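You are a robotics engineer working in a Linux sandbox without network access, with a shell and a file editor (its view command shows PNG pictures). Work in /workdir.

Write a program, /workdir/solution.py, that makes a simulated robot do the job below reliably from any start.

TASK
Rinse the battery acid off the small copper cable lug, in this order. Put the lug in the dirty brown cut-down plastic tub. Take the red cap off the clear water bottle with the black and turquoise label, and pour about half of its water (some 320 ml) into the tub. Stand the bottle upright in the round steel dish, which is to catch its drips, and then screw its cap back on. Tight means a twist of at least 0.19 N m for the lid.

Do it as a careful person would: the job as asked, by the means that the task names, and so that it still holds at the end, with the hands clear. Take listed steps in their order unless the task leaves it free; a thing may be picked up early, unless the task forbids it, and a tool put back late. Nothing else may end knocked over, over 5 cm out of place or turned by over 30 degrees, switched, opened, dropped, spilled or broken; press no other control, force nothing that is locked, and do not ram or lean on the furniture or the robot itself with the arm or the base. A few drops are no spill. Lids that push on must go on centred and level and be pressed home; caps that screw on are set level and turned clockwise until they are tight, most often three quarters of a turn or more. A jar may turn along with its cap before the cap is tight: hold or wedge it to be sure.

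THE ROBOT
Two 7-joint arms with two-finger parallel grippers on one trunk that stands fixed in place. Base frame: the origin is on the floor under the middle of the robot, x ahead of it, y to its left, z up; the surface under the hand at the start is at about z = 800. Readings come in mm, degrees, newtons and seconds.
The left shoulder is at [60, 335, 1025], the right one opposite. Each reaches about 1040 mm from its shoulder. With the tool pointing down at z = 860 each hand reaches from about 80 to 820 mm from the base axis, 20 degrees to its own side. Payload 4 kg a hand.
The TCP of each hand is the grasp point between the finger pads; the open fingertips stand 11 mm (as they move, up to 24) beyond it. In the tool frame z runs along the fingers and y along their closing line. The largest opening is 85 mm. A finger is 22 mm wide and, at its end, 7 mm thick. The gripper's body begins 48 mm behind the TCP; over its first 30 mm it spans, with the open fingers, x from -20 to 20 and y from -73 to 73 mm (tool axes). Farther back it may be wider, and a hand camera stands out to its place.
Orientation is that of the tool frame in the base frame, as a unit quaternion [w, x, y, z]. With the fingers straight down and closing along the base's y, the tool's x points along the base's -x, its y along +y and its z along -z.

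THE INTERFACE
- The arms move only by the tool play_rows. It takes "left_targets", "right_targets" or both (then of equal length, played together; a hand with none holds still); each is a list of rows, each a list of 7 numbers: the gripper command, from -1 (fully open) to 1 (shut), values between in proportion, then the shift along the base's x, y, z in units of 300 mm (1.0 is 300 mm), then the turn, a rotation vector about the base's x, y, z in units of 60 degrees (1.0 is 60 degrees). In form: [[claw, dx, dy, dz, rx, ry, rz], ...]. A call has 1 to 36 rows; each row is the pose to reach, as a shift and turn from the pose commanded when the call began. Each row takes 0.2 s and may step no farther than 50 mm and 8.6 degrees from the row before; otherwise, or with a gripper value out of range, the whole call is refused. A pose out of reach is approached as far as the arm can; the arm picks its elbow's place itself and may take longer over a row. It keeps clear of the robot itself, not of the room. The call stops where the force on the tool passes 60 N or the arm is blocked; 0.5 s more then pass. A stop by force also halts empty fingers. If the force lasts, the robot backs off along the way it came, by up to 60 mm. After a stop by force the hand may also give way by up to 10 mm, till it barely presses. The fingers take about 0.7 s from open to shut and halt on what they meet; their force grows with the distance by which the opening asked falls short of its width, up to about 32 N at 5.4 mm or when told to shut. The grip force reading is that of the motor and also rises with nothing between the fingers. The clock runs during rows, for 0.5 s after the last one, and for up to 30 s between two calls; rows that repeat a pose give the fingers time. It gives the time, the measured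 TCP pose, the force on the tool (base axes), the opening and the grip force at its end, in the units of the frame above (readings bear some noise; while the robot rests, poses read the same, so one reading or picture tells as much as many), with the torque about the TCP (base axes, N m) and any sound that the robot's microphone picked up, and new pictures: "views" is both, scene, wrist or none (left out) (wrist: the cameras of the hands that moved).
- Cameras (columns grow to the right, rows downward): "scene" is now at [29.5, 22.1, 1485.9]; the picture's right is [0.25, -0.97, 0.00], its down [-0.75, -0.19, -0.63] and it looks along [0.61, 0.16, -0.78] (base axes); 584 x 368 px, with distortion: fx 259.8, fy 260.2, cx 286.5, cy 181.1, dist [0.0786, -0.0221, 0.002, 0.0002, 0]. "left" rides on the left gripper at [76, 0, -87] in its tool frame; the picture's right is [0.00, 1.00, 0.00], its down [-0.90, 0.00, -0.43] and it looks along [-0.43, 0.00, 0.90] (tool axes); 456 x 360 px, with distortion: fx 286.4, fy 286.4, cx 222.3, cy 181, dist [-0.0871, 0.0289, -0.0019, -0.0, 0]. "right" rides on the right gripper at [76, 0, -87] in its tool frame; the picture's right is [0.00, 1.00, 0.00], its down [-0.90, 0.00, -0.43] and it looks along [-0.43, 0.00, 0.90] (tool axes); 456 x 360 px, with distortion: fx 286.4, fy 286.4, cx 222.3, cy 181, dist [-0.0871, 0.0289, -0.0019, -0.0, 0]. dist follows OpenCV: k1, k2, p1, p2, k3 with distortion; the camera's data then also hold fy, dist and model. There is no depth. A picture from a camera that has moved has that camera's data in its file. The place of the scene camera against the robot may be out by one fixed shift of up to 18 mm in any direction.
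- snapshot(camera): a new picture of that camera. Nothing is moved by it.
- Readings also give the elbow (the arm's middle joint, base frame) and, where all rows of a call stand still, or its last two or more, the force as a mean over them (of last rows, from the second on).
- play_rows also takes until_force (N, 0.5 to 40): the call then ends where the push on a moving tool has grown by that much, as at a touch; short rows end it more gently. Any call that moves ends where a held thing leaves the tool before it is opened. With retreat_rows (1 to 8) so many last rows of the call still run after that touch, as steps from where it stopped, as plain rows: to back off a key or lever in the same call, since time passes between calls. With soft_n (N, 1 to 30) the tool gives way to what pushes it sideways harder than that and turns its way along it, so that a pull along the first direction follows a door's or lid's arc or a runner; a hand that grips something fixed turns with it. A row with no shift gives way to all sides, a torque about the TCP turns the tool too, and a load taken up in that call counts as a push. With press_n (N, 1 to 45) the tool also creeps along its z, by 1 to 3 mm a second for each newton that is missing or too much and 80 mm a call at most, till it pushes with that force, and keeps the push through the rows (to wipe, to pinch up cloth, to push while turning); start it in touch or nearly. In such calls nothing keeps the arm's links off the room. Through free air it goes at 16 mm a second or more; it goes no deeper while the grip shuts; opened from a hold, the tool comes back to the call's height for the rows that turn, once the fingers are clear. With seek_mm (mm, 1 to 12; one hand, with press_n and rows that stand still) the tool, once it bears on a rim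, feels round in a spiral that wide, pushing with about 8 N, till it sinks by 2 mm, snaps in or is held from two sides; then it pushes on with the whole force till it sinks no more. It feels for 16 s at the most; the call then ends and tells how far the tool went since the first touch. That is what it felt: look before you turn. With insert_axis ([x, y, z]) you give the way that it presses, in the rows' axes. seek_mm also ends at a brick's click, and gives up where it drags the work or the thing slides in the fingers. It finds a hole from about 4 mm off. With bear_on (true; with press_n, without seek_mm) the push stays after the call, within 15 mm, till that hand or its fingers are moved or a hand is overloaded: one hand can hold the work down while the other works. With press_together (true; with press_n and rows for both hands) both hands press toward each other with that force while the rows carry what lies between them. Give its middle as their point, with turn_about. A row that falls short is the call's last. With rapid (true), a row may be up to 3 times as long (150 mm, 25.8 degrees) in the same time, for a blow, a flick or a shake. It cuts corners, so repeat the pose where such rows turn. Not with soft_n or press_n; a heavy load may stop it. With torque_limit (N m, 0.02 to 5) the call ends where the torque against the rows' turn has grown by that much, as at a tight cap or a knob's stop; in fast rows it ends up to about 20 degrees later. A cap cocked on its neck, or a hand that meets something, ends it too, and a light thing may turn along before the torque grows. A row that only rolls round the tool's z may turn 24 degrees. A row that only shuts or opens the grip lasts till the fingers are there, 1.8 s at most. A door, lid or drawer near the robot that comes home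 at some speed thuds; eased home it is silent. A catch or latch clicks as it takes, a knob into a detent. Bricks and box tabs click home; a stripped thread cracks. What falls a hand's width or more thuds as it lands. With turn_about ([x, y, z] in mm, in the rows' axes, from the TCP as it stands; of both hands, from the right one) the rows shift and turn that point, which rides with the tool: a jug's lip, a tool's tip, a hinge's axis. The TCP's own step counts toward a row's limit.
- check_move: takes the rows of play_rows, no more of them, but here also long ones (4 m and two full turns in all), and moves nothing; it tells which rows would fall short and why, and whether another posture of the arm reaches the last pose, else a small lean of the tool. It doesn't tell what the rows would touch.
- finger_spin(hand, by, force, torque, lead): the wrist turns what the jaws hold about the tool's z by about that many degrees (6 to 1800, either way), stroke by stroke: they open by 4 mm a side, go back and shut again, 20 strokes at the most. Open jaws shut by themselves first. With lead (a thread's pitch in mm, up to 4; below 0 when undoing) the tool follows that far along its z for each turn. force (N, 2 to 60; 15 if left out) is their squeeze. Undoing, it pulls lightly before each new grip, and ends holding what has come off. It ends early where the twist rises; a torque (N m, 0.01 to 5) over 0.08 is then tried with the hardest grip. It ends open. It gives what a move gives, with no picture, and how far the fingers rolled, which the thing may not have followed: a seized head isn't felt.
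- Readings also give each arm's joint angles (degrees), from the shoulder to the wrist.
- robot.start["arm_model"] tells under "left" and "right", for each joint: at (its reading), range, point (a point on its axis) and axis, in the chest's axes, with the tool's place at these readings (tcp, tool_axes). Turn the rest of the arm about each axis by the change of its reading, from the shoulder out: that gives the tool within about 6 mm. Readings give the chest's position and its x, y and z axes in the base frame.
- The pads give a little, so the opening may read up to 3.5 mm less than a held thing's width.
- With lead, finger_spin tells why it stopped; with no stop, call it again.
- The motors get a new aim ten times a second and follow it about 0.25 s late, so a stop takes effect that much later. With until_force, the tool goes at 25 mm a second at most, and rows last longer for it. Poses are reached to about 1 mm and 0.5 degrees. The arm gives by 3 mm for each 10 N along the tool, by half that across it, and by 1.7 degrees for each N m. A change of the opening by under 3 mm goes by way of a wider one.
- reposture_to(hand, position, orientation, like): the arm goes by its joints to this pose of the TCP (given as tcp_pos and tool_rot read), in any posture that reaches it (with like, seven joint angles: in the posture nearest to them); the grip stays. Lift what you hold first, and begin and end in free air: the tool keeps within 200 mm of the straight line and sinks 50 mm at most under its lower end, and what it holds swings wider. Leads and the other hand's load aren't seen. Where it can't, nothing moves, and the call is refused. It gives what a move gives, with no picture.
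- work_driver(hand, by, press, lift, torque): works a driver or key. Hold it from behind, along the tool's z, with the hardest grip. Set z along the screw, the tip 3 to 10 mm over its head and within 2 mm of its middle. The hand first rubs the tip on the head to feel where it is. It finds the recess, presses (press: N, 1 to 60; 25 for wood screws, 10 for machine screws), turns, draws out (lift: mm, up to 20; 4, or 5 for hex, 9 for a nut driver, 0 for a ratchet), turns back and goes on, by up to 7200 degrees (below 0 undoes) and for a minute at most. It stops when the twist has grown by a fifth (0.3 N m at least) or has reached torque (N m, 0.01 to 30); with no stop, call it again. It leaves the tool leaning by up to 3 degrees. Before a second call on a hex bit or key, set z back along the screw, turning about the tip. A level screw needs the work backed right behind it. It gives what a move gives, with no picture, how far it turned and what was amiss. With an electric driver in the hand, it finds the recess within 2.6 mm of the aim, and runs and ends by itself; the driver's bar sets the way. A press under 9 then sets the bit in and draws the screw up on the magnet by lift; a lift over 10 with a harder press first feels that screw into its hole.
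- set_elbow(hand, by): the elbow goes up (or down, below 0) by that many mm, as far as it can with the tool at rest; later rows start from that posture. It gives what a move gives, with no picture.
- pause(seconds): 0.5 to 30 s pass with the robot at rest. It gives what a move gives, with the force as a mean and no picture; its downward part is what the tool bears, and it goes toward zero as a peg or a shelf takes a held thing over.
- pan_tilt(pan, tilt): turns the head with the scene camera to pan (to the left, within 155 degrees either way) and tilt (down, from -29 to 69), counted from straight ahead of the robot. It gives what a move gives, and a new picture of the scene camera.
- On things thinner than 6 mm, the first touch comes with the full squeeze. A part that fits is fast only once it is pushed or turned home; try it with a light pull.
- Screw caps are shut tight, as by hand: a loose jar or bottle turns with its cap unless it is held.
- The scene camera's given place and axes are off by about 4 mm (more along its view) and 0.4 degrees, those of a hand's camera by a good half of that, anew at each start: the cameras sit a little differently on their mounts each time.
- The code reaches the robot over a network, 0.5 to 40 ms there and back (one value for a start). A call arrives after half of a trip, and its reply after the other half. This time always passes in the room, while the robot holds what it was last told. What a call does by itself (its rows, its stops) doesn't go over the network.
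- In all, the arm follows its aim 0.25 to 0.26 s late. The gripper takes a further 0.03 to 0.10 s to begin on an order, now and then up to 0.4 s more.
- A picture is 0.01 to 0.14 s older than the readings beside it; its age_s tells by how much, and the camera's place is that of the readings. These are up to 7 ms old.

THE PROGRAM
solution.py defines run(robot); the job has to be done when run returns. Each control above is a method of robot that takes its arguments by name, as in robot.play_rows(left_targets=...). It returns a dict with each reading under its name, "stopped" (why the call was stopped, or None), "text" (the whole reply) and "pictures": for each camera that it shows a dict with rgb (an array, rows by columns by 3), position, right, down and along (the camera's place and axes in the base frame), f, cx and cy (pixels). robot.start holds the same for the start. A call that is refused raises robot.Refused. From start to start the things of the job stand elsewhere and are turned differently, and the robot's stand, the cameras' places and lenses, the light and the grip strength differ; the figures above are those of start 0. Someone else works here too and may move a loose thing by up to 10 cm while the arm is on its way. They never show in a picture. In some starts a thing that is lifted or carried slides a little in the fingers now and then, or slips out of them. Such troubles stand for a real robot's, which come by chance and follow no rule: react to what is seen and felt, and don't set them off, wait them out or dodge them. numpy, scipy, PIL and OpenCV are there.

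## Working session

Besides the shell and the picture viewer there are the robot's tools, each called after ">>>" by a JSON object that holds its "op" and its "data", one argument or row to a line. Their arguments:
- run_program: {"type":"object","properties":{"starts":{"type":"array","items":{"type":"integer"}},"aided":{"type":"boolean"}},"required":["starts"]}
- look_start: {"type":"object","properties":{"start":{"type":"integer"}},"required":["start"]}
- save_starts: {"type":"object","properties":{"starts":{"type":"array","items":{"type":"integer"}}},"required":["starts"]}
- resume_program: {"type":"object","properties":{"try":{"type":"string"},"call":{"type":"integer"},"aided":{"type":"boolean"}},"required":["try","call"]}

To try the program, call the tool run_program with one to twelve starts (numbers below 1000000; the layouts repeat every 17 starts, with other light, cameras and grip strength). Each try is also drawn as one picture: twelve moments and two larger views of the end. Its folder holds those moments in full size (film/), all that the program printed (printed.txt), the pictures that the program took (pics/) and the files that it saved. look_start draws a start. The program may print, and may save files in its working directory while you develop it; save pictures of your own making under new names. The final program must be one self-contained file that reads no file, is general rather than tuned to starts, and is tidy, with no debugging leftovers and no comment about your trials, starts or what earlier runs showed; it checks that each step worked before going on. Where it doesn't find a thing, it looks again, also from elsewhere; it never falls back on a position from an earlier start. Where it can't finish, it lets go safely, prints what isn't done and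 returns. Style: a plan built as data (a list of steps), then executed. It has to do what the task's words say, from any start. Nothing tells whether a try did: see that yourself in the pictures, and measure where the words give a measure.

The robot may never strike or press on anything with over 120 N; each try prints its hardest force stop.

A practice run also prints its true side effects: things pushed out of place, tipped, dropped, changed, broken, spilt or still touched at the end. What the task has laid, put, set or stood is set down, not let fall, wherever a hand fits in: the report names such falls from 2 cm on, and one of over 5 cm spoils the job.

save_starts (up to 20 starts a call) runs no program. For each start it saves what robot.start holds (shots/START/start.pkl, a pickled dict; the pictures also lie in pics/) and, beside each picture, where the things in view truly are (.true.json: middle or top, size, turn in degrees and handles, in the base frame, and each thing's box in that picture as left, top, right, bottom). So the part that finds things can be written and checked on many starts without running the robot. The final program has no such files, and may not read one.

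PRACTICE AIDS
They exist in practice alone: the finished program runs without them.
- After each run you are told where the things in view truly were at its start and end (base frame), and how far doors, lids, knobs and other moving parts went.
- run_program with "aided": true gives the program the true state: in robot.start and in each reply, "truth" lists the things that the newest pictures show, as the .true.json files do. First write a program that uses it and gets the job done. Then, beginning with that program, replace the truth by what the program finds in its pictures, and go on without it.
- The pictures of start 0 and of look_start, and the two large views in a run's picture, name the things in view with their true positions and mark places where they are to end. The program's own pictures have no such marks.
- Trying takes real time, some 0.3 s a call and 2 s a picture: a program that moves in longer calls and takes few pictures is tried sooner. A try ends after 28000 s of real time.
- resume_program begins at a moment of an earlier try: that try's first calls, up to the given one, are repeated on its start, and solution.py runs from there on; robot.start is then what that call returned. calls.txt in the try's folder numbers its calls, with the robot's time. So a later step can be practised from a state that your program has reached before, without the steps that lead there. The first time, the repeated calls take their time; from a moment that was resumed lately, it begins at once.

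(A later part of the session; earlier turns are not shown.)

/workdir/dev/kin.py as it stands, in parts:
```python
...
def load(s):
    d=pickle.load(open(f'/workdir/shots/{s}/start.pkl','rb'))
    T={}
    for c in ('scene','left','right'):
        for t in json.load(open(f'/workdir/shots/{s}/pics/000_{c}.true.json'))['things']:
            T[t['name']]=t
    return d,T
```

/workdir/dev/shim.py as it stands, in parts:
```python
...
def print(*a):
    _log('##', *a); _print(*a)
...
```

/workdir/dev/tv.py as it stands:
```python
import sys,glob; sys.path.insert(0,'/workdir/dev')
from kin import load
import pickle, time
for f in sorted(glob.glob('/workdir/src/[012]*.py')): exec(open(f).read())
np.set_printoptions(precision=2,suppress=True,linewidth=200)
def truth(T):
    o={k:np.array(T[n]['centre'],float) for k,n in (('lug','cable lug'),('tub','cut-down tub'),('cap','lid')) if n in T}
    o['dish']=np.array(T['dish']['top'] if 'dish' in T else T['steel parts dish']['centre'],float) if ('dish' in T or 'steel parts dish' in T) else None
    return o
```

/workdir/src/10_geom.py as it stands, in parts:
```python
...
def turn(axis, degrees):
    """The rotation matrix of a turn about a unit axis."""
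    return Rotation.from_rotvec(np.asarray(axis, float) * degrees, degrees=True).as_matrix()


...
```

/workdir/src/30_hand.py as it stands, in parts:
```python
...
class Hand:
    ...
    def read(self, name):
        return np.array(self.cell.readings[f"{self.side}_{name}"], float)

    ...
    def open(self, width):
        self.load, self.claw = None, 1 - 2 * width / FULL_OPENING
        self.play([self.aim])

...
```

>>> {"op": "run_program", "data": {
  "starts": [1,2,3,4,5,6,7,9],
  "aided": true
}}

```text
start 1: the program ran to its end; ended at 253 s after 139 calls; force stops 0; side effects: none; picture: runs/010_start1/film.png
truly, at the start (base frame, mm): cable lug middle [524.0, -418.0, 805.0], turned 21.0 degrees; cut-down tub middle [494.0, -293.0, 837.0], turned -27.0 degrees; deionised water bottle middle [354.0, 43.0, 921.0], turned 144.0 degrees; dish top [628.0, 137.0, 814.0], turned 114.0 degrees; lid middle [354.0, 43.0, 1035.0], turned 144.0 degrees
truly, at the end (base frame, mm): cut-down tub middle [495.0, -291.0, 837.0], turned -26.0 degrees; deionised water bottle middle [630.0, 139.0, 935.0], turned 104.0 degrees; dish top [628.0, 137.0, 814.0], turned 114.0 degrees; lid middle [630.0, 139.0, 1049.0], turned 149.0 degrees; steel parts dish middle [628.0, 137.0, 821.0], turned 114.0 degrees; spotted rag middle [754.0, -60.0, 807.0], its own corners [[652.0, 50.0, 801.0], [653.0, -157.0, 801.0], [852.0, -148.0, 801.0], [861.0, 28.0, 801.0]], 74% lying open; tester switch middle [668.0, 282.0, 824.0], turned to -17.9 degrees (shut -18.0, open 18.0); taped carton middle [705.0, -187.0, 818.0], turned -89.0 degrees; grease brush middle [853.0, 104.0, 803.0], turned 2.0 degrees; grease tin middle [850.0, 180.0, 817.0], turned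 -90.0 degrees; shift fork middle [767.0, -289.0, 868.0], turned to -0.0 degrees (shut 0.0, open 22.0); drive pinion middle [777.0, -268.0, 834.0], slid to -0.0 (shut 0.0, open 15.0); growler switch middle [866.0, 284.0, 840.0], turned to -17.9 degrees (shut -18.0, open 18.0); centre plate middle [757.0, -291.0, 839.0], turned to 0.0 degrees (shut 0.0, open 360.0); spray head middle [912.0, -238.0, 943.0], turned -104.0 degrees; new carbon brush middle [670.0, 420.0, 807.0], turned -50.0 degrees
truly, parts that move: shift fork turns from 0 (shut) to 22 (open) degrees: -0 at the start, -0 to -0 on the way, -0 at the end; centre plate turns from 0 (shut) to 360 (open) degrees: 0 at the start, 0 to 0 on the way, 0 at the end; drive pinion slides from 0 (shut) to 15 (open) mm: -0 at the start, -0 to -0 on the way, -0 at the end; spray trigger turns from 0 (shut) to 16 (open) degrees: -0 at the start, -0 to -0 on the way, -0 at the end; tester switch turns from -18 (shut) to 18 (open) degrees: -17.9 at the start, -17.9 to -17.9 on the way, -17.9 at the end; growler switch turns from -18 (shut) to 18 (open) degrees: -17.9 at the start, -17.9 to -17.9 on the way, -17.9 at the end
[18s/10] survey True
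[43s/35] put_lug_in_tub True
squeeze 67.5 70.2 13.3
squeeze 65.32781954887218 69.6 18.9
squeeze 64.17500895094881 69.4 18.7
[78s/65] hold_bottle True
[112s/114] unscrew_cap True
tilt 85.0 missing 152
tilt 86.5 missing 77
tilt 87.6 missing 31
tilt 88.0 missing -8
About 329 ml are in the tub.
[171s/503] pour True
squeeze 67.5 70.3 13.0
squeeze 65.13076923076923 69.5 18.2
squeeze 63.73837700760778 69.3 26.6
[195s/559] stand_bottle_in_dish True
mouth [ 629.   138.7 1057. ] cap-tcp [-0.  -0.6 -4. ] kin [ 628.6  135.7 1098. ]
touch [ 628.6  139.1 1083.8] [ 629.1  139.3 1092. ]
seek [ 630.8  139.3 1068.2]
[208s/594] set_cap_on_neck True
turned 263 0.72
[244s/674] screw_cap_tight True
[253s/683] clear_hands True
The job is done.

start 2: the program ran to its end; ended at 221 s after 120 calls; force stops 0; side effects: wash tub was pushed out of place; battery water is still touched; battery water/cap is still touched; picture: runs/010_start2/film.png
truly, at the start (base frame, mm): cable lug middle [407.0, -317.0, 805.0], turned 176.0 degrees; cut-down tub middle [427.0, -41.0, 837.0], turned 105.0 degrees; deionised water bottle middle [469.0, 171.0, 921.0], turned -103.0 degrees; dish top [712.0, 148.0, 814.0], turned 100.0 degrees; lid middle [469.0, 171.0, 1035.0], turned -103.0 degrees
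truly, at the end (base frame, mm): cut-down tub middle [597.0, -32.0, 837.0], turned 50.0 degrees; deionised water bottle middle [633.0, 31.0, 1039.0], turned -130.0 degrees; dish top [712.0, 148.0, 814.0], turned 100.0 degrees; lid middle [655.0, 300.0, 1185.0], turned 165.0 degrees; steel parts dish middle [712.0, 148.0, 821.0], turned 100.0 degrees; spotted rag middle [804.0, -10.0, 807.0], its own corners [[702.0, 100.0, 801.0], [703.0, -107.0, 801.0], [902.0, -98.0, 801.0], [911.0, 78.0, 801.0]], 74% lying open; taped carton middle [755.0, -137.0, 818.0], turned -89.0 degrees; tester switch middle [718.0, 332.0, 824.0], turned to -17.9 degrees (shut -18.0, open 18.0); drive pinion middle [827.0, -218.0, 834.0], slid to -0.0 (shut 0.0, open 15.0); centre plate middle [807.0, -241.0, 839.0], turned to 0.0 degrees (shut 0.0, open 360.0); grease brush middle [903.0, 154.0, 803.0], turned 2.0 degrees; spray head middle [962.0, -188.0, 943.0], turned -104.0 degrees; spray trigger middle [959.0, -203.0, 1037.0], turned to -0.0 degrees (shut 0.0, open 16.0); starter armature middle [791.0, -260.0, 834.0], turned -131.0 degrees; grease tin middle [900.0, 230.0, 817.0], turned -90.0 degrees; spray bottle middle [964.0, -182.0, 907.0], turned -104.0 degrees
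truly, parts that move: centre plate turns from 0 (shut) to 360 (open) degrees: 0 at the start, 0 to 0 on the way, 0 at the end; shift fork turns from 0 (shut) to 22 (open) degrees: -0 at the start, -0 to -0 on the way, -0 at the end; drive pinion slides from 0 (shut) to 15 (open) mm: -0 at the start, -0 to -0 on the way, -0 at the end; tester switch turns from -18 (shut) to 18 (open) degrees: -17.9 at the start, -17.9 to -17.9 on the way, -17.9 at the end; growler switch turns from -18 (shut) to 18 (open) degrees: -17.9 at the start, -17.9 to -17.9 on the way, -17.9 at the end; spray trigger turns from 0 (shut) to 16 (open) degrees: -0 at the start, -0 to -0 on the way, -0 at the end
[17s/10] survey True
[46s/38] put_lug_in_tub True
squeeze 67.5 72.0 16.3
squeeze 66.0 71.8 18.9
[79s/64] hold_bottle True
[113s/110] unscrew_cap True
tilt 85.0 missing 173
tilt 86.5 missing 85
tilt 87.7 missing 35
tilt 88.2 missing 3
tilt 88.5 missing -30
About 333 ml are in the tub.
[173s/531] pour True
Tried to stand the bottle in the dish, but the bottle's foot did not come down on the dish's floor.
Tried to stand the bottle in the dish, but the bottle's foot did not come down on the dish's floor.
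Tried to stand the bottle in the dish, but the bottle's foot did not come down on the dish's floor.
Tried to stand the bottle in the dish, but the bottle's foot did not come down on the dish's floor.
[220s/649] stand_bottle_in_dish False
Not done: stand the bottle in the dish; set the cap on the neck; screw the cap tight; take the hands away.

start 3: the program ran to its end; ended at 245 s after 135 calls; force stops 0; side effects: none; picture: runs/010_start3/film.png
truly, at the start (base frame, mm): cable lug middle [394.0, -347.0, 805.0], turned 164.0 degrees; cut-down tub middle [536.0, -115.0, 837.0], turned 41.0 degrees; deionised water bottle middle [523.0, 224.0, 921.0], turned -50.0 degrees; dish top [707.0, 138.0, 815.0], turned 142.0 degrees; lid middle [523.0, 224.0, 1035.0], turned -50.0 degrees
truly, at the end (base frame, mm): cut-down tub middle [536.0, -114.0, 837.0], turned 41.0 degrees; deionised water bottle middle [704.0, 139.0, 936.0], turned -63.0 degrees; lid middle [704.0, 140.0, 1050.0], turned -75.0 degrees; steel parts dish middle [707.0, 138.0, 821.0], turned 142.0 degrees; spotted rag middle [804.0, -10.0, 807.0], its own corners [[702.0, 99.0, 800.0], [703.0, -107.0, 801.0], [902.0, -98.0, 801.0], [911.0, 78.0, 801.0]], 74% lying open; taped carton middle [755.0, -137.0, 818.0], turned -89.0 degrees; tester switch middle [718.0, 332.0, 824.0], turned to -17.9 degrees (shut -18.0, open 18.0); grease brush middle [903.0, 154.0, 803.0], turned 2.0 degrees; shift fork middle [817.0, -238.0, 868.0], turned to -0.0 degrees (shut 0.0, open 22.0); grease tin middle [900.0, 230.0, 817.0], turned -90.0 degrees; drive pinion middle [827.0, -217.0, 834.0], slid to -0.0 (shut 0.0, open 15.0); centre plate middle [807.0, -241.0, 839.0],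 turned to 0.0 degrees (shut 0.0, open 360.0); spray head middle [963.0, -188.0, 943.0], turned -104.0 degrees; starter armature middle [791.0, -260.0, 834.0], turned -131.0 degrees; spray trigger middle [959.0, -203.0, 1037.0], turned to -0.0 degrees (shut 0.0, open 16.0); spray bottle middle [964.0, -182.0, 907.0], turned -104.0 degrees
truly, parts that move: shift fork turns from 0 (shut) to 22 (open) degrees: -0 at the start, -0 to -0 on the way, -0 at the end; centre plate turns from 0 (shut) to 360 (open) degrees: 0 at the start, 0 to 0 on the way, 0 at the end; tester switch turns from -18 (shut) to 18 (open) degrees: -17.9 at the start, -17.9 to -17.9 on the way, -17.9 at the end; growler switch turns from -18 (shut) to 18 (open) degrees: -17.9 at the start, -17.9 to -17.9 on the way, -17.9 at the end; drive pinion slides from 0 (shut) to 15 (open) mm: -0 at the start, -0 to -0 on the way, -0 at the end; spray trigger turns from 0 (shut) to 16 (open) degrees: -0 at the start, -0 to -0 on the way, -0 at the end
[17s/10] survey True
[45s/41] put_lug_in_tub True
squeeze 67.5 72.1 18.6
squeeze 66.16451612903226 71.6 21.1
[83s/72] hold_bottle True
[116s/120] unscrew_cap True
tilt 85.0 missing 185
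tilt 86.5 missing 90
tilt 87.8 missing 43
tilt 88.4 missing -10
About 326 ml are in the tub.
[172s/467] pour True
squeeze 67.5 71.7 18.3
squeeze 66.19180327868852 72.0 18.9
[192s/517] stand_bottle_in_dish True
mouth [ 703.1  140.  1057. ] cap-tcp [-1.1 -0.7 -4. ] kin [ 704.8  138.2 1098. ]
touch [ 704.3  140.2 1068.3] [ 704.2  140.7 1092. ]
[200s/538] set_cap_on_neck True
turned 264 0.58
[237s/626] screw_cap_tight True
[245s/639] clear_hands True
The job is done.

start 4: the program ran to its end; ended at 246 s after 132 calls; force stops 0; side effects: none; picture: runs/010_start4/film.png
truly, at the start (base frame, mm): cable lug middle [430.0, -231.0, 805.0], turned -175.0 degrees; cut-down tub middle [485.0, 76.0, 837.0], turned 175.0 degrees; deionised water bottle middle [511.0, 273.0, 921.0], turned -53.0 degrees; dish top [740.0, 77.0, 815.0], turned 60.0 degrees; lid middle [511.0, 273.0, 1035.0], turned -53.0 degrees
truly, at the end (base frame, mm): cut-down tub middle [485.0, 76.0, 837.0], turned 175.0 degrees; deionised water bottle middle [736.0, 78.0, 936.0], turned -78.0 degrees; lid middle [734.0, 78.0, 1050.0], turned -88.0 degrees; steel parts dish middle [741.0, 77.0, 822.0], turned 59.0 degrees; taped carton middle [805.0, -137.0, 818.0], turned -89.0 degrees; spotted rag middle [854.0, -10.0, 807.0], its own corners [[752.0, 100.0, 800.0], [753.0, -107.0, 801.0], [952.0, -98.0, 801.0], [961.0, 78.0, 801.0]], 74% lying open; shift fork middle [867.0, -238.0, 868.0], turned to -0.0 degrees (shut 0.0, open 22.0); drive pinion middle [877.0, -217.0, 834.0], slid to -0.0 (shut 0.0, open 15.0); centre plate middle [857.0, -241.0, 839.0], turned to 0.0 degrees (shut 0.0, open 360.0); starter armature middle [841.0, -260.0, 834.0], turned -131.0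 degrees; spray head middle [1013.0, -188.0, 943.0], turned -104.0 degrees; grease brush middle [953.0, 154.0, 803.0], turned 2.0 degrees; spray trigger middle [1009.0, -203.0, 1037.0], turned to -0.0 degrees (shut 0.0, open 16.0); tester switch middle [768.0, 332.0, 824.0], turned to -17.9 degrees (shut -18.0, open 18.0); spray bottle middle [1014.0, -182.0, 907.0], turned -104.0 degrees; bearing plate middle [930.0, -253.0, 808.0], turned -82.0 degrees
truly, parts that move: tester switch turns from -18 (shut) to 18 (open) degrees: -17.9 at the start, -17.9 to -17.9 on the way, -17.9 at the end; drive pinion slides from 0 (shut) to 15 (open) mm: -0 at the start, -0 to -0 on the way, -0 at the end; growler switch turns from -18 (shut) to 18 (open) degrees: -17.9 at the start, -17.9 to -17.9 on the way, -17.9 at the end; centre plate turns from 0 (shut) to 360 (open) degrees: 0 at the start, 0 to 0 on the way, 0 at the end; shift fork turns from 0 (shut) to 22 (open) degrees: -0 at the start, -0 to -0 on the way, -0 at the end; spray trigger turns from 0 (shut) to 16 (open) degrees: -0 at the start, -0 to -0 on the way, -0 at the end
[17s/10] survey True
[47s/42] put_lug_in_tub True
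squeeze 67.5 71.4 24.4
[80s/68] hold_bottle True
[112s/118] unscrew_cap True
tilt 85.0 missing 160
tilt 86.5 missing 77
tilt 87.6 missing 7
tilt 87.9 missing -12
About 322 ml are in the tub.
[166s/477] pour True
squeeze 67.5 71.2 21.6
[182s/519] stand_bottle_in_dish True
mouth [ 733.5   80.2 1057. ] cap-tcp [-2.7  1.1 -4. ] kin [ 737.7   78.2 1098. ]
touch [ 735.6   79.8 1082.4] [ 736.1   79.1 1092. ]
seek [ 735.4   76.5 1066.2]
[201s/572] set_cap_on_neck True
turned 264 0.51
[238s/668] screw_cap_tight True
[246s/679] clear_hands True
The job is done.

start 5: the program ran to its end; ended at 215 s after 121 calls; force stops 0; side effects: wash tub was pushed out of place; battery water is still touched; battery water/cap is still touched; picture: runs/010_start5/film.png
truly, at the start (base frame, mm): cable lug middle [494.0, -170.0, 805.0], turned -37.0 degrees; cut-down tub middle [441.0, 47.0, 837.0], turned -25.0 degrees; deionised water bottle middle [382.0, 310.0, 921.0], turned 47.0 degrees; dish top [652.0, 138.0, 814.0], turned 26.0 degrees; lid middle [382.0, 310.0, 1035.0], turned 47.0 degrees
truly, at the end (base frame, mm): cut-down tub middle [618.0, 26.0, 837.0], turned -53.0 degrees; deionised water bottle middle [602.0, 29.0, 1032.0], turned 14.0 degrees; dish top [676.0, 148.0, 814.0], turned 33.0 degrees; lid middle [623.0, 301.0, 1184.0], turned -63.0 degrees; steel parts dish middle [676.0, 148.0, 821.0], turned 33.0 degrees; spotted rag middle [804.0, -60.0, 807.0], its own corners [[702.0, 50.0, 801.0], [703.0, -157.0, 801.0], [902.0, -148.0, 801.0], [911.0, 28.0, 801.0]], 74% lying open; taped carton middle [755.0, -187.0, 818.0], turned -89.0 degrees; tester switch middle [718.0, 282.0, 824.0], turned to -17.9 degrees (shut -18.0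, open 18.0); grease brush middle [903.0, 104.0, 803.0], turned 2.0 degrees; grease tin middle [900.0, 180.0, 817.0], turned -90.0 degrees; new carbon brush middle [720.0, 420.0, 807.0], turned -50.0 degrees; new carbon brush middle [720.0, 465.0, 807.0], turned -70.0 degrees; 50 amp fuse link middle [785.0, 430.0, 804.0], turned -108.0 degrees; spray head middle [962.0, -238.0, 943.0], turned -104.0 degrees
truly, parts that move: centre plate turns from 0 (shut) to 360 (open) degrees: 0 at the start, 0 to 0 on the way, 0 at the end; shift fork turns from 0 (shut) to 22 (open) degrees: -0 at the start, -0 to -0 on the way, -0 at the end; tester switch turns from -18 (shut) to 18 (open) degrees: -17.9 at the start, -17.9 to -17.9 on the way, -17.9 at the end; growler switch turns from -18 (shut) to 18 (open) degrees: -17.9 at the start, -17.9 to -17.9 on the way, -17.9 at the end
[17s/9] survey True
[48s/38] put_lug_in_tub True
squeeze 67.5 70.7 13.1
squeeze 64.83740458015266 70.0 16.2
squeeze 64.0 69.3 24.4
[84s/68] hold_bottle True
[116s/114] unscrew_cap True
tilt 85.0 missing 178
tilt 86.5 missing 106
tilt 88.0 missing 32
tilt 88.5 missing 8
tilt 88.8 missing -20
About 343 ml are in the tub.
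[173s/536] pour True
Tried to stand the bottle in the dish, but the dish is not where it was.
Tried to stand the bottle in the dish, but the bottle's foot did not come down on the dish's floor.
Tried to stand the bottle in the dish, but the bottle's foot did not come down on the dish's floor.
Tried to stand the bottle in the dish, but the bottle's foot did not come down on the dish's floor.
[214s/663] stand_bottle_in_dish False
Not done: stand the bottle in the dish; set the cap on the neck; screw the cap tight; take the hands away.

start 6: the program ran to its end; ended at 283 s after 138 calls; force stops 0; side effects: battery water/cap is still touched; picture: runs/010_start6/film.png
truly, at the start (base frame, mm): cable lug middle [469.0, -436.0, 805.0], turned -78.0 degrees; cut-down tub middle [518.0, -128.0, 837.0], turned 165.0 degrees; deionised water bottle middle [437.0, 363.0, 921.0], turned -131.0 degrees; dish top [655.0, 178.0, 814.0], turned 102.0 degrees; lid middle [437.0, 363.0, 1035.0], turned -131.0 degrees; tester switch middle [668.0, 282.0, 824.0], turned to -17.9 degrees (shut -18.0, open 18.0)
truly, at the end (base frame, mm): cable lug middle [512.0, -133.0, 809.0], turned 24.0 degrees; cut-down tub middle [519.0, -129.0, 837.0], turned 164.0 degrees; deionised water bottle middle [439.0, 364.0, 921.0], turned -126.0 degrees; dish top [655.0, 178.0, 814.0], turned 102.0 degrees; lid middle [546.0, 32.0, 1187.0], turned 84.0 degrees; taped carton middle [705.0, -187.0, 818.0], turned -89.0 degrees; spotted rag middle [754.0, -60.0, 807.0], its own corners [[652.0, 50.0, 801.0], [653.0, -157.0, 801.0], [852.0, -148.0, 801.0], [861.0, 28.0, 801.0]], 74% lying open; steel parts dish middle [655.0, 178.0, 821.0], turned 102.0 degrees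; starter armature middle [741.0, -310.0, 834.0], turned -131.0 degrees; shift fork middle [767.0, -288.0, 868.0], turned to -0.0 degrees (shut 0.0, open 22.0); centre plate middle [757.0, -291.0, 839.0], turned to 0.0 degrees (shut 0.0, open 360.0); scrap of emery cloth middle [662.0, -415.0, 806.0], its own corners [[646.0, -372.0, 805.0], [642.0, -457.0, 807.0], [679.0, -458.0, 806.0], [682.0, -374.0, 807.0]], 94% lying open
truly, parts that move: tester switch turns from -18 (shut) to 18 (open) degrees: -17.9 at the start, -17.9 to -17.9 on the way, -17.9 at the end; shift fork turns from 0 (shut) to 22 (open) degrees: -0 at the start, -0 to -0 on the way, -0 at the end; centre plate turns from 0 (shut) to 360 (open) degrees: 0 at the start, 0 to 0 on the way, 0 at the end; drive pinion slides from 0 (shut) to 15 (open) mm: -0 at the start, -0 to -0 on the way, -0 at the end; plier handle turns from 0 (shut) to 42 (open) degrees: 24.1 at the start, 24.1 to 24.1 on the way, 24.1 at the end; growler switch turns from -18 (shut) to 18 (open) degrees: -17.9 at the start, -17.9 to -17.9 on the way, -17.9 at the end
[16s/9] survey True
[48s/43] put_lug_in_tub True
squeeze 67.5 71.7 15.1
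squeeze 65.7 71.2 18.1
squeeze 65.2 71.5 19.3
[83s/72] hold_bottle True
[117s/123] unscrew_cap True
Tried to pour half of the water into the tub, but the bottle slipped out of the fingers.
tilt 85.0 missing 291
tilt 86.5 missing 293
tilt 88.0 missing 302
tilt 89.5 missing 286
tilt 91.0 missing 295
tilt 92.5 missing 296
tilt 94.0 missing 292
tilt 95.5 missing 276
tilt 97.0 missing 275
tilt 98.5 missing 288
About 22 ml are in the tub.
Tried to pour half of the water into the tub, but the check failed.
About 13 ml are in the tub.
Tried to pour half of the water into the tub, but the check failed.
About 7 ml are in the tub.
Tried to pour half of the water into the tub, but the check failed.
About 10 ml are in the tub.
Tried to pour half of the water into the tub, but the check failed.
[282s/287] pour False
Not done: pour half of the water into the tub; stand the bottle in the dish; set the cap on the neck; screw the cap tight; take the hands away.

start 7: the program ran to its end; ended at 205 s after 110 calls; force stops 0; side effects: battery water is still touched; picture: runs/010_start7/film.png
truly, at the start (base frame, mm): cable lug middle [360.0, -52.0, 805.0], turned 112.0 degrees; cut-down tub middle [465.0, -331.0, 837.0], turned 51.0 degrees; deionised water bottle middle [448.0, 395.0, 921.0], turned -172.0 degrees; dish top [623.0, 40.0, 815.0], turned -34.0 degrees; lid middle [448.0, 395.0, 1035.0], turned -172.0 degrees
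truly, at the end (base frame, mm): cut-down tub middle [465.0, -330.0, 837.0], turned 51.0 degrees; deionised water bottle middle [622.0, 41.0, 936.0], turned 168.0 degrees; steel parts dish middle [623.0, 40.0, 821.0], turned -34.0 degrees; spotted rag middle [754.0, -60.0, 807.0], its own corners [[652.0, 50.0, 800.0], [653.0, -157.0, 801.0], [852.0, -148.0, 801.0], [861.0, 28.0, 801.0]], 74% lying open; taped carton middle [705.0, -187.0, 818.0], turned -89.0 degrees; tester switch middle [668.0, 282.0, 824.0], turned to -17.9 degrees (shut -18.0, open 18.0); grease brush middle [853.0, 104.0, 803.0], turned 2.0 degrees; lid middle [380.0, -45.0, 811.0], turned 53.0 degrees; grease tin middle [850.0, 180.0, 817.0], turned -90.0 degrees; growler switch middle [866.0, 284.0, 840.0], turned to -17.9 degrees (shut -18.0, open 18.0); drive pinion middle [777.0, -267.0, 834.0], slid to -0.0 (shut 0.0, open 15.0); shift fork middle [767.0, -288.0, 868.0], turned to -0.0 degrees (shut 0.0, open 22.0); centre plate middle [757.0, -291.0, 839.0], turned to 0.0 degrees (shut 0.0, open 360.0); starter armature middle [741.0, -310.0, 834.0], turned -131.0 degrees; new carbon brush middle [670.0, 420.0, 807.0], turned -50.0 degrees; spray bottle middle [914.0, -232.0, 907.0], turned -104.0 degrees
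truly, parts that move: centre plate turns from 0 (shut) to 360 (open) degrees: 0 at the start, 0 to 0 on the way, 0 at the end; shift fork turns from 0 (shut) to 22 (open) degrees: -0 at the start, -0 to -0 on the way, -0 at the end; drive pinion slides from 0 (shut) to 15 (open) mm: -0 at the start, -0 to -0 on the way, -0 at the end; tester switch turns from -18 (shut) to 18 (open) degrees: -17.9 at the start, -17.9 to -17.9 on the way, -17.9 at the end; growler switch turns from -18 (shut) to 18 (open) degrees: -17.9 at the start, -17.9 to -17.9 on the way, -17.9 at the end
[17s/10] survey True
[48s/41] put_lug_in_tub True
squeeze 67.5 71.9 20.6
squeeze 66.77378640776699 71.0 24.8
[84s/69] hold_bottle True
[118s/115] unscrew_cap True
Tried to pour half of the water into the tub, but the cap slipped out of the fingers.
tilt 85.0 missing 168
tilt 86.5 missing 98
tilt 87.9 missing 29
tilt 88.3 missing -13
About 333 ml are in the tub.
[181s/502] pour True
squeeze 67.5 71.7 21.1
[199s/531] stand_bottle_in_dish True
mouth [ 620.4   41.6 1057. ] cap-tcp [] kin [ 621.5   39.6 1098. ]
Tried to set the cap on the neck, but the bottle's mouth or the cap does not show.
mouth [ 620.4   41.6 1057. ] cap-tcp [] kin [ 621.5   39.6 1098. ]
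Tried to set the cap on the neck, but the bottle's mouth or the cap does not show.
mouth [ 620.3   41.7 1057. ] cap-tcp [] kin [ 621.5   39.6 1098. ]
Tried to set the cap on the neck, but the bottle's mouth or the cap does not show.
mouth [ 620.3   41.7 1057. ] cap-tcp [] kin [ 621.5   39.6 1098. ]
Tried to set the cap on the neck, but the bottle's mouth or the cap does not show.
[205s/547] set_cap_on_neck False
Not done: set the cap on the neck; screw the cap tight; take the hands away.

start 9: the program ran to its end; ended at 260 s after 148 calls; force stops 0; side effects: none; picture: runs/010_start9/film.png
truly, at the start (base frame, mm): cable lug middle [475.0, -437.0, 805.0], turned 112.0 degrees; cut-down tub middle [475.0, -130.0, 837.0], turned 58.0 degrees; deionised water bottle middle [491.0, 22.0, 921.0], turned -151.0 degrees; lid middle [491.0, 22.0, 1035.0], turned -151.0 degrees; steel parts dish middle [650.0, 32.0, 822.0], turned 79.0 degrees
truly, at the end (base frame, mm): cut-down tub middle [476.0, -131.0, 837.0], turned 57.0 degrees; deionised water bottle middle [654.0, 31.0, 937.0], turned -174.0 degrees; dish top [651.0, 32.0, 815.0], turned 79.0 degrees; lid middle [653.0, 32.0, 1050.0], turned -165.0 degrees; steel parts dish middle [650.0, 32.0, 822.0], turned 79.0 degrees; taped carton middle [705.0, -187.0, 818.0], turned -89.0 degrees; spotted rag middle [755.0, -60.0, 807.0], its own corners [[652.0, 50.0, 800.0], [653.0, -157.0, 801.0], [852.0, -148.0, 801.0], [861.0, 28.0, 801.0]], 74% lying open; shift fork middle [767.0, -289.0, 868.0], turned to -0.0 degrees (shut 0.0, open 22.0); drive pinion middle [777.0, -268.0, 834.0], slid to -0.0 (shut 0.0, open 15.0); centre plate middle [757.0, -291.0, 839.0], turned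 to 0.0 degrees (shut 0.0, open 360.0); starter armature middle [741.0, -310.0, 834.0], turned -131.0 degrees; spray head middle [912.0, -238.0, 943.0], turned -104.0 degrees; spray trigger middle [909.0, -253.0, 1037.0], turned to -0.0 degrees (shut 0.0, open 16.0); grease brush middle [853.0, 104.0, 803.0], turned 2.0 degrees; spray bottle middle [914.0, -232.0, 907.0], turned -104.0 degrees; tester switch middle [668.0, 282.0, 824.0], turned to -17.9 degrees (shut -18.0, open 18.0)
truly, parts that move: tester switch turns from -18 (shut) to 18 (open) degrees: -17.9 at the start, -17.9 to -17.9 on the way, -17.9 at the end; shift fork turns from 0 (shut) to 22 (open) degrees: -0 at the start, -0 to -0 on the way, -0 at the end; centre plate turns from 0 (shut) to 360 (open) degrees: 0 at the start, 0 to 0 on the way, 0 at the end; drive pinion slides from 0 (shut) to 15 (open) mm: -0 at the start, -0 to -0 on the way, -0 at the end; growler switch turns from -18 (shut) to 18 (open) degrees: -17.9 at the start, -17.9 to -17.9 on the way, -17.9 at the end; spray trigger turns from 0 (shut) to 16 (open) degrees: -0 at the start, -0 to -0 on the way, -0 at the end
[27s/18] survey True
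[58s/52] put_lug_in_tub True
squeeze 67.5 71.4 15.8
squeeze 65.4759493670886 70.4 20.9
squeeze 64.74558778995821 70.5 20.1
[96s/84] hold_bottle True
[129s/133] unscrew_cap True
tilt 85.0 missing 169
tilt 86.5 missing 88
tilt 87.8 missing 25
tilt 88.1 missing 5
tilt 88.4 missing -2
About 348 ml are in the tub.
[188s/552] pour True
squeeze 67.5 70.7 13.0
squeeze 64.79230769230769 69.9 19.4
squeeze 63.900000000000006 69.6 20.3
[210s/607] stand_bottle_in_dish True
mouth [ 653.9   31.1 1057. ] cap-tcp [-2.5  0.3 -4. ] kin [ 651.6   26.8 1098. ]
touch [ 656.7   30.1 1068.9] [ 656.4   30.8 1092. ]
[217s/631] set_cap_on_neck True
turned 263 0.53
[252s/707] screw_cap_tight True
[260s/719] clear_hands True
The job is done.
```

```bash
cd /workdir
for s in 2 5; do sed -n '/pour half/,$p' runs/010_start$s/log.txt | cut -c1-190 | sed 's/ T\[[^]]*\]//' | grep -v "^##" | grep -v pause | awk '/stand the bottle/{f=1} f{n++} n<14' | tail -19; echo; done
```

```text
 148.3 play_r r 3  p[ 289.9 -109.5  917.2] w72.2/20 e[ 365 -620 1047] F[ 1.  -0.2 -5.6] q[-42  88 -64 108  -6  64  31]
 151.8 play_r r 2  p[ 290.3 -109.5  920.2] w72.2/20 e[ 367 -618 1052] F[ 0.8 -0.6 -3.2] q[-42  87 -64 108  -7  64  30]
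 155.0 play_r r 1  p[ 289.1 -109.2  921.4] w71.8/20 e[ 367 -618 1052] F[-0.7  0.7 -3.9] q[-42  87 -64 108  -7  64  30]
 158.3 play_r r 1  p[ 289.5 -109.5  921.9] w71.8/20 e[ 366 -619 1052] F[ 0.   0.2 -4. ] q[-42  87 -64 108  -7  64  30]
 163.4 play_r r 10  p[ 301.5 -104.5  934.2] w71.8/20 e[ 354 -626 1068] F[ 0.9 -1.  -2.7] q[-44  85 -74 110   1  59  44]
 167.8 play_r r 19  p[ 299.2 -105.1 1005.3] w71.8/18 e[ 290 -680 1086] F[ 1.  -0.2 -2.8] q[-55  82 -96 124  17  44  69]
===== stand the bottle in the dish
 175.9 play_r l 10  p[ 667.6  306.5 1200.2] w34.5/30 e[ 202  306 1419] F[ 0.2  0.2 -0.3] q[11 20 15 62 -8 69  5]
 175.9 snap 16 left lug [437. -54. 809.] y-131.0 t0; tub [431. -59. 837.] y117.0 t0; bottle [ 299. -105.  991.] y-76.0 t0; lid [ 667.  306. 1185.] y166.0 t0; dish [712. 148. 821.] y100.0 t0
      spot dish (array([711.9, 148.8, 841. ]), np.float64(1.03), 0) ERR [-0.1  0.8] shift [0.9 0.5 0.5]
 182.0 play_r r 27  p[ 711.7  148.1 1006.3] w71.8/19 e[ 428 -358 1230] F[ 0.2  0.3 -3.2] q[ -3  62 -57  83   6  -9  45]
 183.2 play_r r 3  p[712.1 149.5 963.9] w71.8/19 e[ 444 -360 1198] F[ 0.7 -0.7 -3. ] q[ -3  66 -57  84   9 -13  46]
 183.2 snap 17 left lug [605. -35. 809.] y162.0 t0; tub [597. -32. 837.] y50.0 t0; bottle [712. 149. 950.] y-130.0 t3; lid [ 667.  306. 1185.] y166.0 t0; dish [712. 148. 821.] y100.0 t0
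 184.9 play_r r 15 {'until_force': 3.5} p[712.3 148.8 950.6] w71.8/19 e[ 447 -361 1188] F[ 0.1  0.4 -2.9] q[ -3  68 -58  84  11 -14  47]
      > stopped in row 6 (right hand): the force on the tool changed by as much as was asked; the commanded pose now lies on the row's line, as far along as the tool got
 186.3 play_r r 4  p[ 711.3  149.4 1005.9] w71.8/19 e[ 426 -356 1228] F[ 0.2  0.3 -2.9] q[ -3  62 -57  84   8 -10  44]
 188.6 play_r r 9  p[ 632.7   29.3 1051.7] w71.8/19 e[ 355 -475 1284] F[ 0.3  0.4 -2.9] q[-24  53 -68 106  11 -12  42]
 189.6 play_r l 2  p[ 655.2  299.4 1200.6] w34.5/30 e[ 190  309 1425] F[ 0.2 -0.3 -0.2] q[12 18 15 64 -7 68  5]
 189.6 snap 18 left lug [605. -35. 809.] y162.0 t0; tub [597. -32. 837.] y50.0 t0; bottle [ 633.   29. 1038.] y-130.0 t3; lid [ 655.  299. 1185.] y165.0 t0; dish [712. 148. 821.] y100.0 t0

 148.0 play_r r 3  p[299.6  -6.4 916.8] w69.4/22 e[ 427 -536 1034] F[ 0.   0.6 -4.5] q[-28  89 -67 105 -11  53  30]
 151.7 play_r r 3  p[299.6  -6.4 920.4] w69.4/23 e[ 426 -538 1038] F[ 0.   0.5 -4.1] q[-28  89 -67 105 -11  53  29]
 155.0 play_r r 1  p[299.8  -6.4 920.9] w69.4/23 e[ 426 -537 1038] F[ 0.9  0.1 -3.5] q[-28  89 -67 105 -12  54  29]
 158.3 play_r r 1  p[300.   -6.5 921.6] w69.4/22 e[ 428 -537 1040] F[ 0.6  0.1 -3.1] q[-28  89 -67 105 -12  54  29]
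 163.3 play_r r 10  p[311.4  -2.4 934.1] w69.4/22 e[ 419 -547 1057] F[ 0.3  0.5 -3.6] q[-30  86 -75 107  -1  48  42]
 167.7 play_r r 19  p[ 309.2   -2.6 1005.2] w69.4/22 e[ 379 -589 1119] F[ 0.2 -0.3 -3.3] q[-38  78 -92 122  18  29  66]
===== stand the bottle in the dish
 175.3 play_r l 7  p[ 616.3  289.  1200.2] w34.3/27 e[ 148  314 1436] F[ 0.4 -0.3 -0.1] q[14 12 14 72 -5 66  4]
 175.3 snap 15 left lug [434.  39. 809.] y45.0 t0; tub [441.  47. 837.] y-25.0 t0; bottle [309.  -1. 985.] y65.0 t3; lid [ 616.  289. 1185.] y-65.0 t0; dish [652. 138. 821.] y26.0 t0
      spot dish (array([653.7, 137.4, 841. ]), np.float64(0.97), 0) ERR [ 1.7 -0.6] shift [-2.2 -1.3 -1.3]
 180.2 play_r r 21  p[ 654.4  137.7 1004.6] w69.4/22 e[ 416 -381 1245] F[ 0.6  0.3 -3. ] q[ -7  59 -60  95   4 -15  47]
 181.4 play_r r 3  p[653.8 137.  964. ] w69.4/22 e[ 435 -381 1216] F[ 1.2 -0.2 -2.6] q[ -6  64 -60  96   8 -19  48]
 181.4 snap 16 left lug [606.  27. 809.] y17.0 t0; tub [619.  28. 837.] y-53.0 t0; bottle [654. 139. 944.] y14.0 t2; lid [ 616.  289. 1185.] y-65.0 t0; dish [676. 148. 821.] y33.0 t0
 182.6 play_r r 3  p[ 653.9  136.8 1005.7] w69.4/22 e[ 415 -381 1248] F[-0.3  0.  -2.9] q[ -7  59 -60  95   5 -15  46]
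 184.9 play_r r 9  p[ 579.7   16.3 1051.7] w69.4/22 e[ 336 -502 1290] F[ 0.7 -0.7 -3.3] q[-30  52 -73 114   6 -14  47]
 185.9 play_r l 2  p[ 604.5  291.2 1199.9] w34.3/27 e[ 133  316 1437] F[0.4 0.1 0.4] q[15 10 14 75 -5 65  4]
 185.9 snap 17 left lug [605.  24. 809.] y17.0 t0; tub [618.  26. 837.] y-53.0 t0; bottle [ 580.   17. 1031.] y14.0 t2; lid [ 604.  291. 1184.] y-65.0 t0; dish [676. 148. 821.] y33.0 t0
      spot dish (array([677.3, 148.6, 841. ]), np.float64(1.11), 0) ERR [1.3 0.6] shift [-2.2 -1.3 -1.3]
 188.6 play_r r 10  p[ 677.4  148.5 1005.2] w69.4/22 e[ 423 -369 1237] F[-0.1  0.2 -3.5] q[ -5  61 -59  89   4 -12  47]
```

```bash
cd /workdir; for s in 6 7; do grep -B8 -A7 "slipped out" runs/010_start$s/log.txt | cut -c1-230 | sed 's/ T\[[^]]*\]//'; echo; done; grep -h "heard" runs/010*/log.txt | sort | uniq -c
```

```text
 114.3 play_r l 15  p[ 439.8  364.  1054.4] w34.2/34 e[  73  331 1446] F[-1.6  2.3 -1. ] q[  8   2 -10 111  34  61 -87]
 116.0 play_r l 6 {'until_force': 4} p[ 439.7  363.2 1077.4] w34.2/34 e[  68  335 1443] F[ 0.   0.4 -0.7] q[  8   1 -10 108  32  65 -84]
 117.0 play_r l 2  p[ 440.2  364.  1104.8] w34.2/34 e[  58  334 1450] F[ 0.2  0.7 -0.3] q[  8   0 -10 104  30  69 -81]
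===== pour half of the water into the tub
 118.3 play_r l 4  p[ 440.5  363.9 1199.3] w34.2/34 e[  50  337 1444] F[ 0.4 -0.6  0.2] q[  8  -1 -10  87  28  84 -72]
 120.2 play_r l 6  p[ 400.1  499.6 1199.6] w34.2/34 e[ -47  383 1428] F[-0.5 -0.6 -0.2] q[ 23 -17  34  97  17  68 -15]
 123.0 play_r r 9  p[ 437.9  362.5 1004.3] w65.3/0 e[ 373 -180 1265] F[-0.2  0.6 -0.3] q[ 27  56 -53  93 -14 -28  54]
      > stopped in row 9 (right hand): the held thing left the tool; the commanded pose is now the measured one
## Tried to pour half of the water into the tub, but the bottle slipped out of the fingers.
 123.9 play_r l 2  p[ 399.8  499.6 1199.2] w34.2/34 e[ -48  381 1430] F[-0.2  0.2  0.4] q[ 23 -17  34  97  17  68 -15]
 124.8 play_r l 2  p[ 399.8  499.6 1199.2] w34.2/34 e[ -48  381 1430] F[ 0.1  0.9 -0.6] q[ 23 -17  34  97  17  68 -15]
 125.7 play_r r 2  p[ 437.9  363.6 1005.1] w64.9/0 e[ 372 -183 1263] F[ 0.7  1.  -0.7] q[ 27  56 -52  93 -14 -28  54]
 131.2 pause r  {'seconds': 5} p[ 438.1  363.5 1005.2] w64.9/0 e[ 372 -183 1263] F[-0.4  0.   0.1] q[ 27  56 -52  93 -14 -28  54]
 137.4 play_r r 28  p[ 382.8 -127.7 1004.8] w65.2/0 e[ 239 -703 1106] F[ 0.   0.  -0.2] q[-63  80 -94 125  20  31  64]
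 141.3 play_r l 17  p[ 547.6   29.8 1199.2] w34.2/34 e[ 144  265 1433] F[-0.4 -0.5 -0.4] q[40 14 13 70 -6 66  5]
 141.3 snap 13 left lug [ 512. -133.  809.] y24.0 t0; tub [ 519. -129.  837.] y164.0 t0; bottle [439. 364. 921.] y-126.0 t0; lid [ 545.   31. 1187.] y84.0 t7; dish [655. 178. 821.] y102.0 t0

 121.4 play_r l 7  p[ 401.3  498.8 1199.3] w33.8/44 e[ -38  346 1434] F[0.  0.  0.1] q[  4 -14  22  97   9  66  -8]
 123.7 play_r r 9  p[ 448.6  396.6 1004.8] w71.0/24 e[ 366 -154 1252] F[-0.2  0.6 -6.3] q[ 31  58 -50  85 -18 -24  57]
 129.2 pause r  {'seconds': 5} p[ 448.6  396.4 1004.3] w71.0/24 e[ 366 -154 1252] F[-1.2  0.5 -6.5] q[ 31  58 -50  85 -18 -24  57]
 137.0 play_r r 36  p[ 331.2 -285.2 1005.2] w71.0/24 e[  16 -744 1065] F[-0.3  0.5 -6.8] q[ -94   86 -100  127   19   51   67]
 138.3 play_r r 4  p[ 327.4 -304.7 1005.4] w71.0/24 e[   1 -744 1054] F[-0.3 -0.1 -6.7] q[ -96   87 -101  124   18   56   68]
 142.2 play_r l 24  p[ 490.3   21.8 1198.2] w0.0/26 e[ 123  302 1437] F[ 0.  -1.4 -1.5] q[ 28  10 -14  76  10  67 -17]
      > heard: thud
      > stopped in row 17 (left hand): the held thing left the tool; the commanded pose is now the measured one
## Tried to pour half of the water into the tub, but the cap slipped out of the fingers.
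 143.1 play_r r 2  p[ 327.4 -305.5 1005. ] w71.0/25 e[   1 -744 1054] F[ 1.4 -0.5 -7.2] q[ -96   87 -101  124   18   56   69]
 145.0 play_r l 7  p[ 528.3 -176.3 1202.2] w0.0/26 e[ 246  178 1374] F[ 0.7 -0.1  0.1] q[ 40  35 -19  38  14  78  -4]
 145.0 snap 13 left lug [ 456. -329.  809.] y1.0 t0; tub [ 465. -330.  837.] y51.0 t0; bottle [ 328. -306. 1021.] y-163.0 t0; lid [380. -45. 811.] y53.0 t180
 146.0 play_r r 2  p[ 327.4 -305.5 1005. ] w71.0/24 e[   1 -744 1054] F[-0.9 -0.5 -6.4] q[ -96   87 -101  124   18   56   69]
 150.3 play_r r 19  p[ 329.7 -305.8  934.5] w71.0/25 e[  89 -749 1063] F[ 0.8 -0.6 -6.6] q[-85  86 -75 112   5  67  42]
 150.3 snap 14 left lug [ 456. -329.  809.] y1.0 t0; tub [ 465. -330.  837.] y51.0 t0; bottle [ 343. -308.  942.] y-144.0 t60; lid [380. -45. 811.] y53.0 t180
 152.8 play_r r 9  p[ 318.4 -303.3  909.1] w71.7/26 e[ 101 -750 1047] F[ 0.2  0.6 -7.1] q[-83  88 -66 111   2  69  36]

      1       > heard: thud
```

View /workdir/runs/010_start2/film.png

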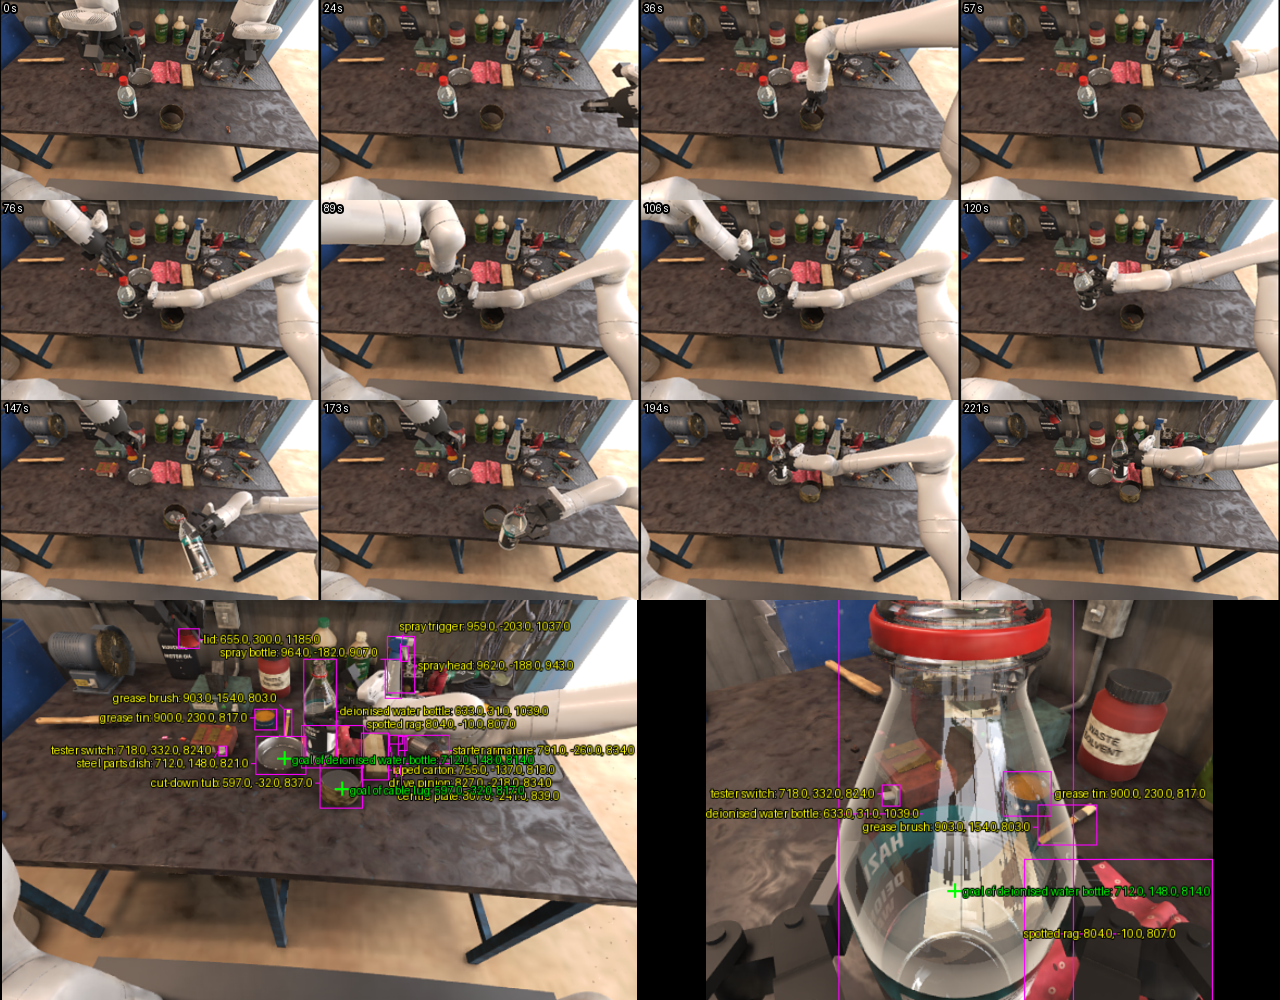

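```bash
cd /workdir; cat > dev/slide.py <<'E'
import sys; exec(open('/workdir/dev/tv.py').read())
def R_(q): w,x,y,z=q; return Rotation.from_quat([x,y,z,w]).as_matrix()
for run in sys.argv[1:]:
    out=[];out2=[]
    for f in sorted(glob.glob(run+'/snap*')):
        d=pickle.load(open(f,'rb')); s=d['state']; t=d['truth']
        if 'bottle' in t and s['right_grasp_force']>5 and s['right_opening']>55:
            o=turn([0,1,0],-72)@np.diag([1.,-1,-1])@R_(s['right_tool_rot']).T@(np.array(t['bottle']['centre'])-s['right_tcp_pos'])
            x=f"({o[0]:.0f},{o[2]-16:.0f})t{t['bottle']['tilt']}"
            out.append(f"{s['clock']:.0f}s{x}@{s['right_grasp_force']:.0f}")
        if 'lid' in t and s['left_grasp_force']>5 and s['left_opening']>25:
            o=turn([0,1,0],-30)@np.diag([1.,-1,-1])@R_(s['left_tool_rot']).T@(np.array(t['lid']['centre'])-s['left_tcp_pos'])
            out2.append(f"({o[0]:.0f},{o[2]+15:.0f})t{t['lid']['tilt']}")
    print(run[-10:],'B',' '.join(out[:8])); print('           C',' '.join(out2[:9]))
E
python3 dev/slide.py runs/009_start[079] runs/010_start*
```

```text
009_start0 B 96s(-1,-2)t0@32 156s(-0,-1)t1@31 162s(-0,-1)t60@32 198s(-0,-1)t0@31 204s(0,-1)t1@31 212s(1,1)t0@31 215s(1,0)t0@30 230s(0,1)t0@30
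           C (0,-0)t0 (0,-1)t0 (0,0)t0 (0,0)t0 (0,0)t0 (0,-0)t0
009_start7 B 97s(1,0)t0@43 165s(1,-4)t0@36 171s(1,-4)t60@36 205s(1,-4)t0@39 212s(1,-4)t0@39 217s(1,-4)t0@39 220s(1,-5)t0@39 228s(1,-0)t1@41
           C (0,-0)t0 (0,-0)t0 (-0,1)t0 (-0,0)t0 (-0,-0)t0 (-0,0)t0 (-0,-0)t0 (-0,1)t0
009_start9 B 103s(1,0)t0@32 164s(1,0)t0@29 170s(0,-0)t60@30 200s(0,-1)t0@30 206s(0,-1)t0@30 207s(0,-1)t0@30 211s(0,-1)t0@29 213s(0,-1)t0@29
           C (-1,1)t0 (-1,1)t0 (-1,1)t0 (-3,1)t3 (-3,1)t3 (-2,2)t2 (-2,1)t3 (-3,3)t4 (-3,4)t5
010_start1 B 78s(1,-1)t0@19 135s(1,-0)t0@20 140s(1,0)t60@20 174s(2,-0)t0@20 181s(2,-0)t0@20 195s(4,-1)t0@27 198s(4,-1)t0@27 208s(4,0)t0@26
           C (-1,-1)t0 (-1,-0)t0 (-1,-0)t0 (-1,-0)t0 (-1,-0)t0 (-1,-1)t0
010_start2 B 79s(1,-1)t0@19 133s(1,-30)t0@18 134s(1,-30)t0@19 139s(1,-30)t60@20 176s(0,-30)t0@19 183s(-0,-30)t3@19 190s(-0,-29)t3@19 194s(-1,-30)t3@19
           C (-0,-0)t0 (-0,-0)t0 (-0,-0)t0 (-1,-0)t0 (-0,-0)t0 (-0,-1)t0 (-0,-0)t0 (-0,0)t0 (-1,0)t0
010_start3 B 83s(2,-0)t0@21 136s(1,-0)t0@21 142s(2,-1)t60@22 174s(1,-1)t1@21 181s(2,-1)t0@21 192s(1,1)t1@19 195s(1,1)t1@19 200s(1,1)t1@19
           C (-1,-1)t0 (-1,-1)t0 (-0,0)t0 (-0,-0)t0 (-0,-0)t0 (-0,-0)t0
010_start4 B 80s(0,-0)t0@24 130s(0,-4)t0@22 135s(1,-3)t60@23 168s(-0,-3)t1@23 174s(0,-4)t1@23 182s(1,0)t1@22 185s(1,1)t1@22 201s(0,0)t1@22
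           C (0,-0)t0 (0,-0)t0 (-0,0)t0 (0,0)t0 (0,0)t0 (-2,2)t2
010_start5 B 84s(2,-0)t0@24 134s(2,-26)t0@24 139s(1,-37)t60@22 175s(1,-36)t3@22 181s(2,-36)t2@22 186s(1,-37)t2@22 190s(2,-37)t2@22 196s(2,-36)t3@22
           C (-1,-1)t0 (-1,-1)t0 (-0,-0)t0 (-0,-0)t0 (-1,-1)t0 (-1,-1)t0 (-1,-0)t0 (-1,-0)t0 (-1,-0)t0
010_start6 B 83s(3,-1)t0@19
           C (-3,3)t7 (-3,3)t7 (-3,3)t7 (-3,3)t7 (-3,3)t7 (-3,3)t7 (-3,3)t7 (-3,3)t7
010_start7 B 84s(0,-1)t0@25 145s(-0,-0)t0@24 150s(0,-1)t60@25 185s(1,-1)t0@24 192s(1,-1)t0@23 199s(1,1)t1@21 202s(1,1)t1@21 203s(1,1)t1@21
           C 
010_start9 B 96s(1,-1)t0@20 149s(2,-1)t0@20 155s(2,-1)t60@21 190s(2,-1)t0@19 196s(-2,-5)t4@18 210s(6,0)t0@20 212s(5,0)t0@20 217s(6,1)t0@21
           C (-1,-0)t1 (-2,-0)t1 (-1,-1)t1 (-1,-1)t1 (-1,-1)t1 (-1,-0)t1
```

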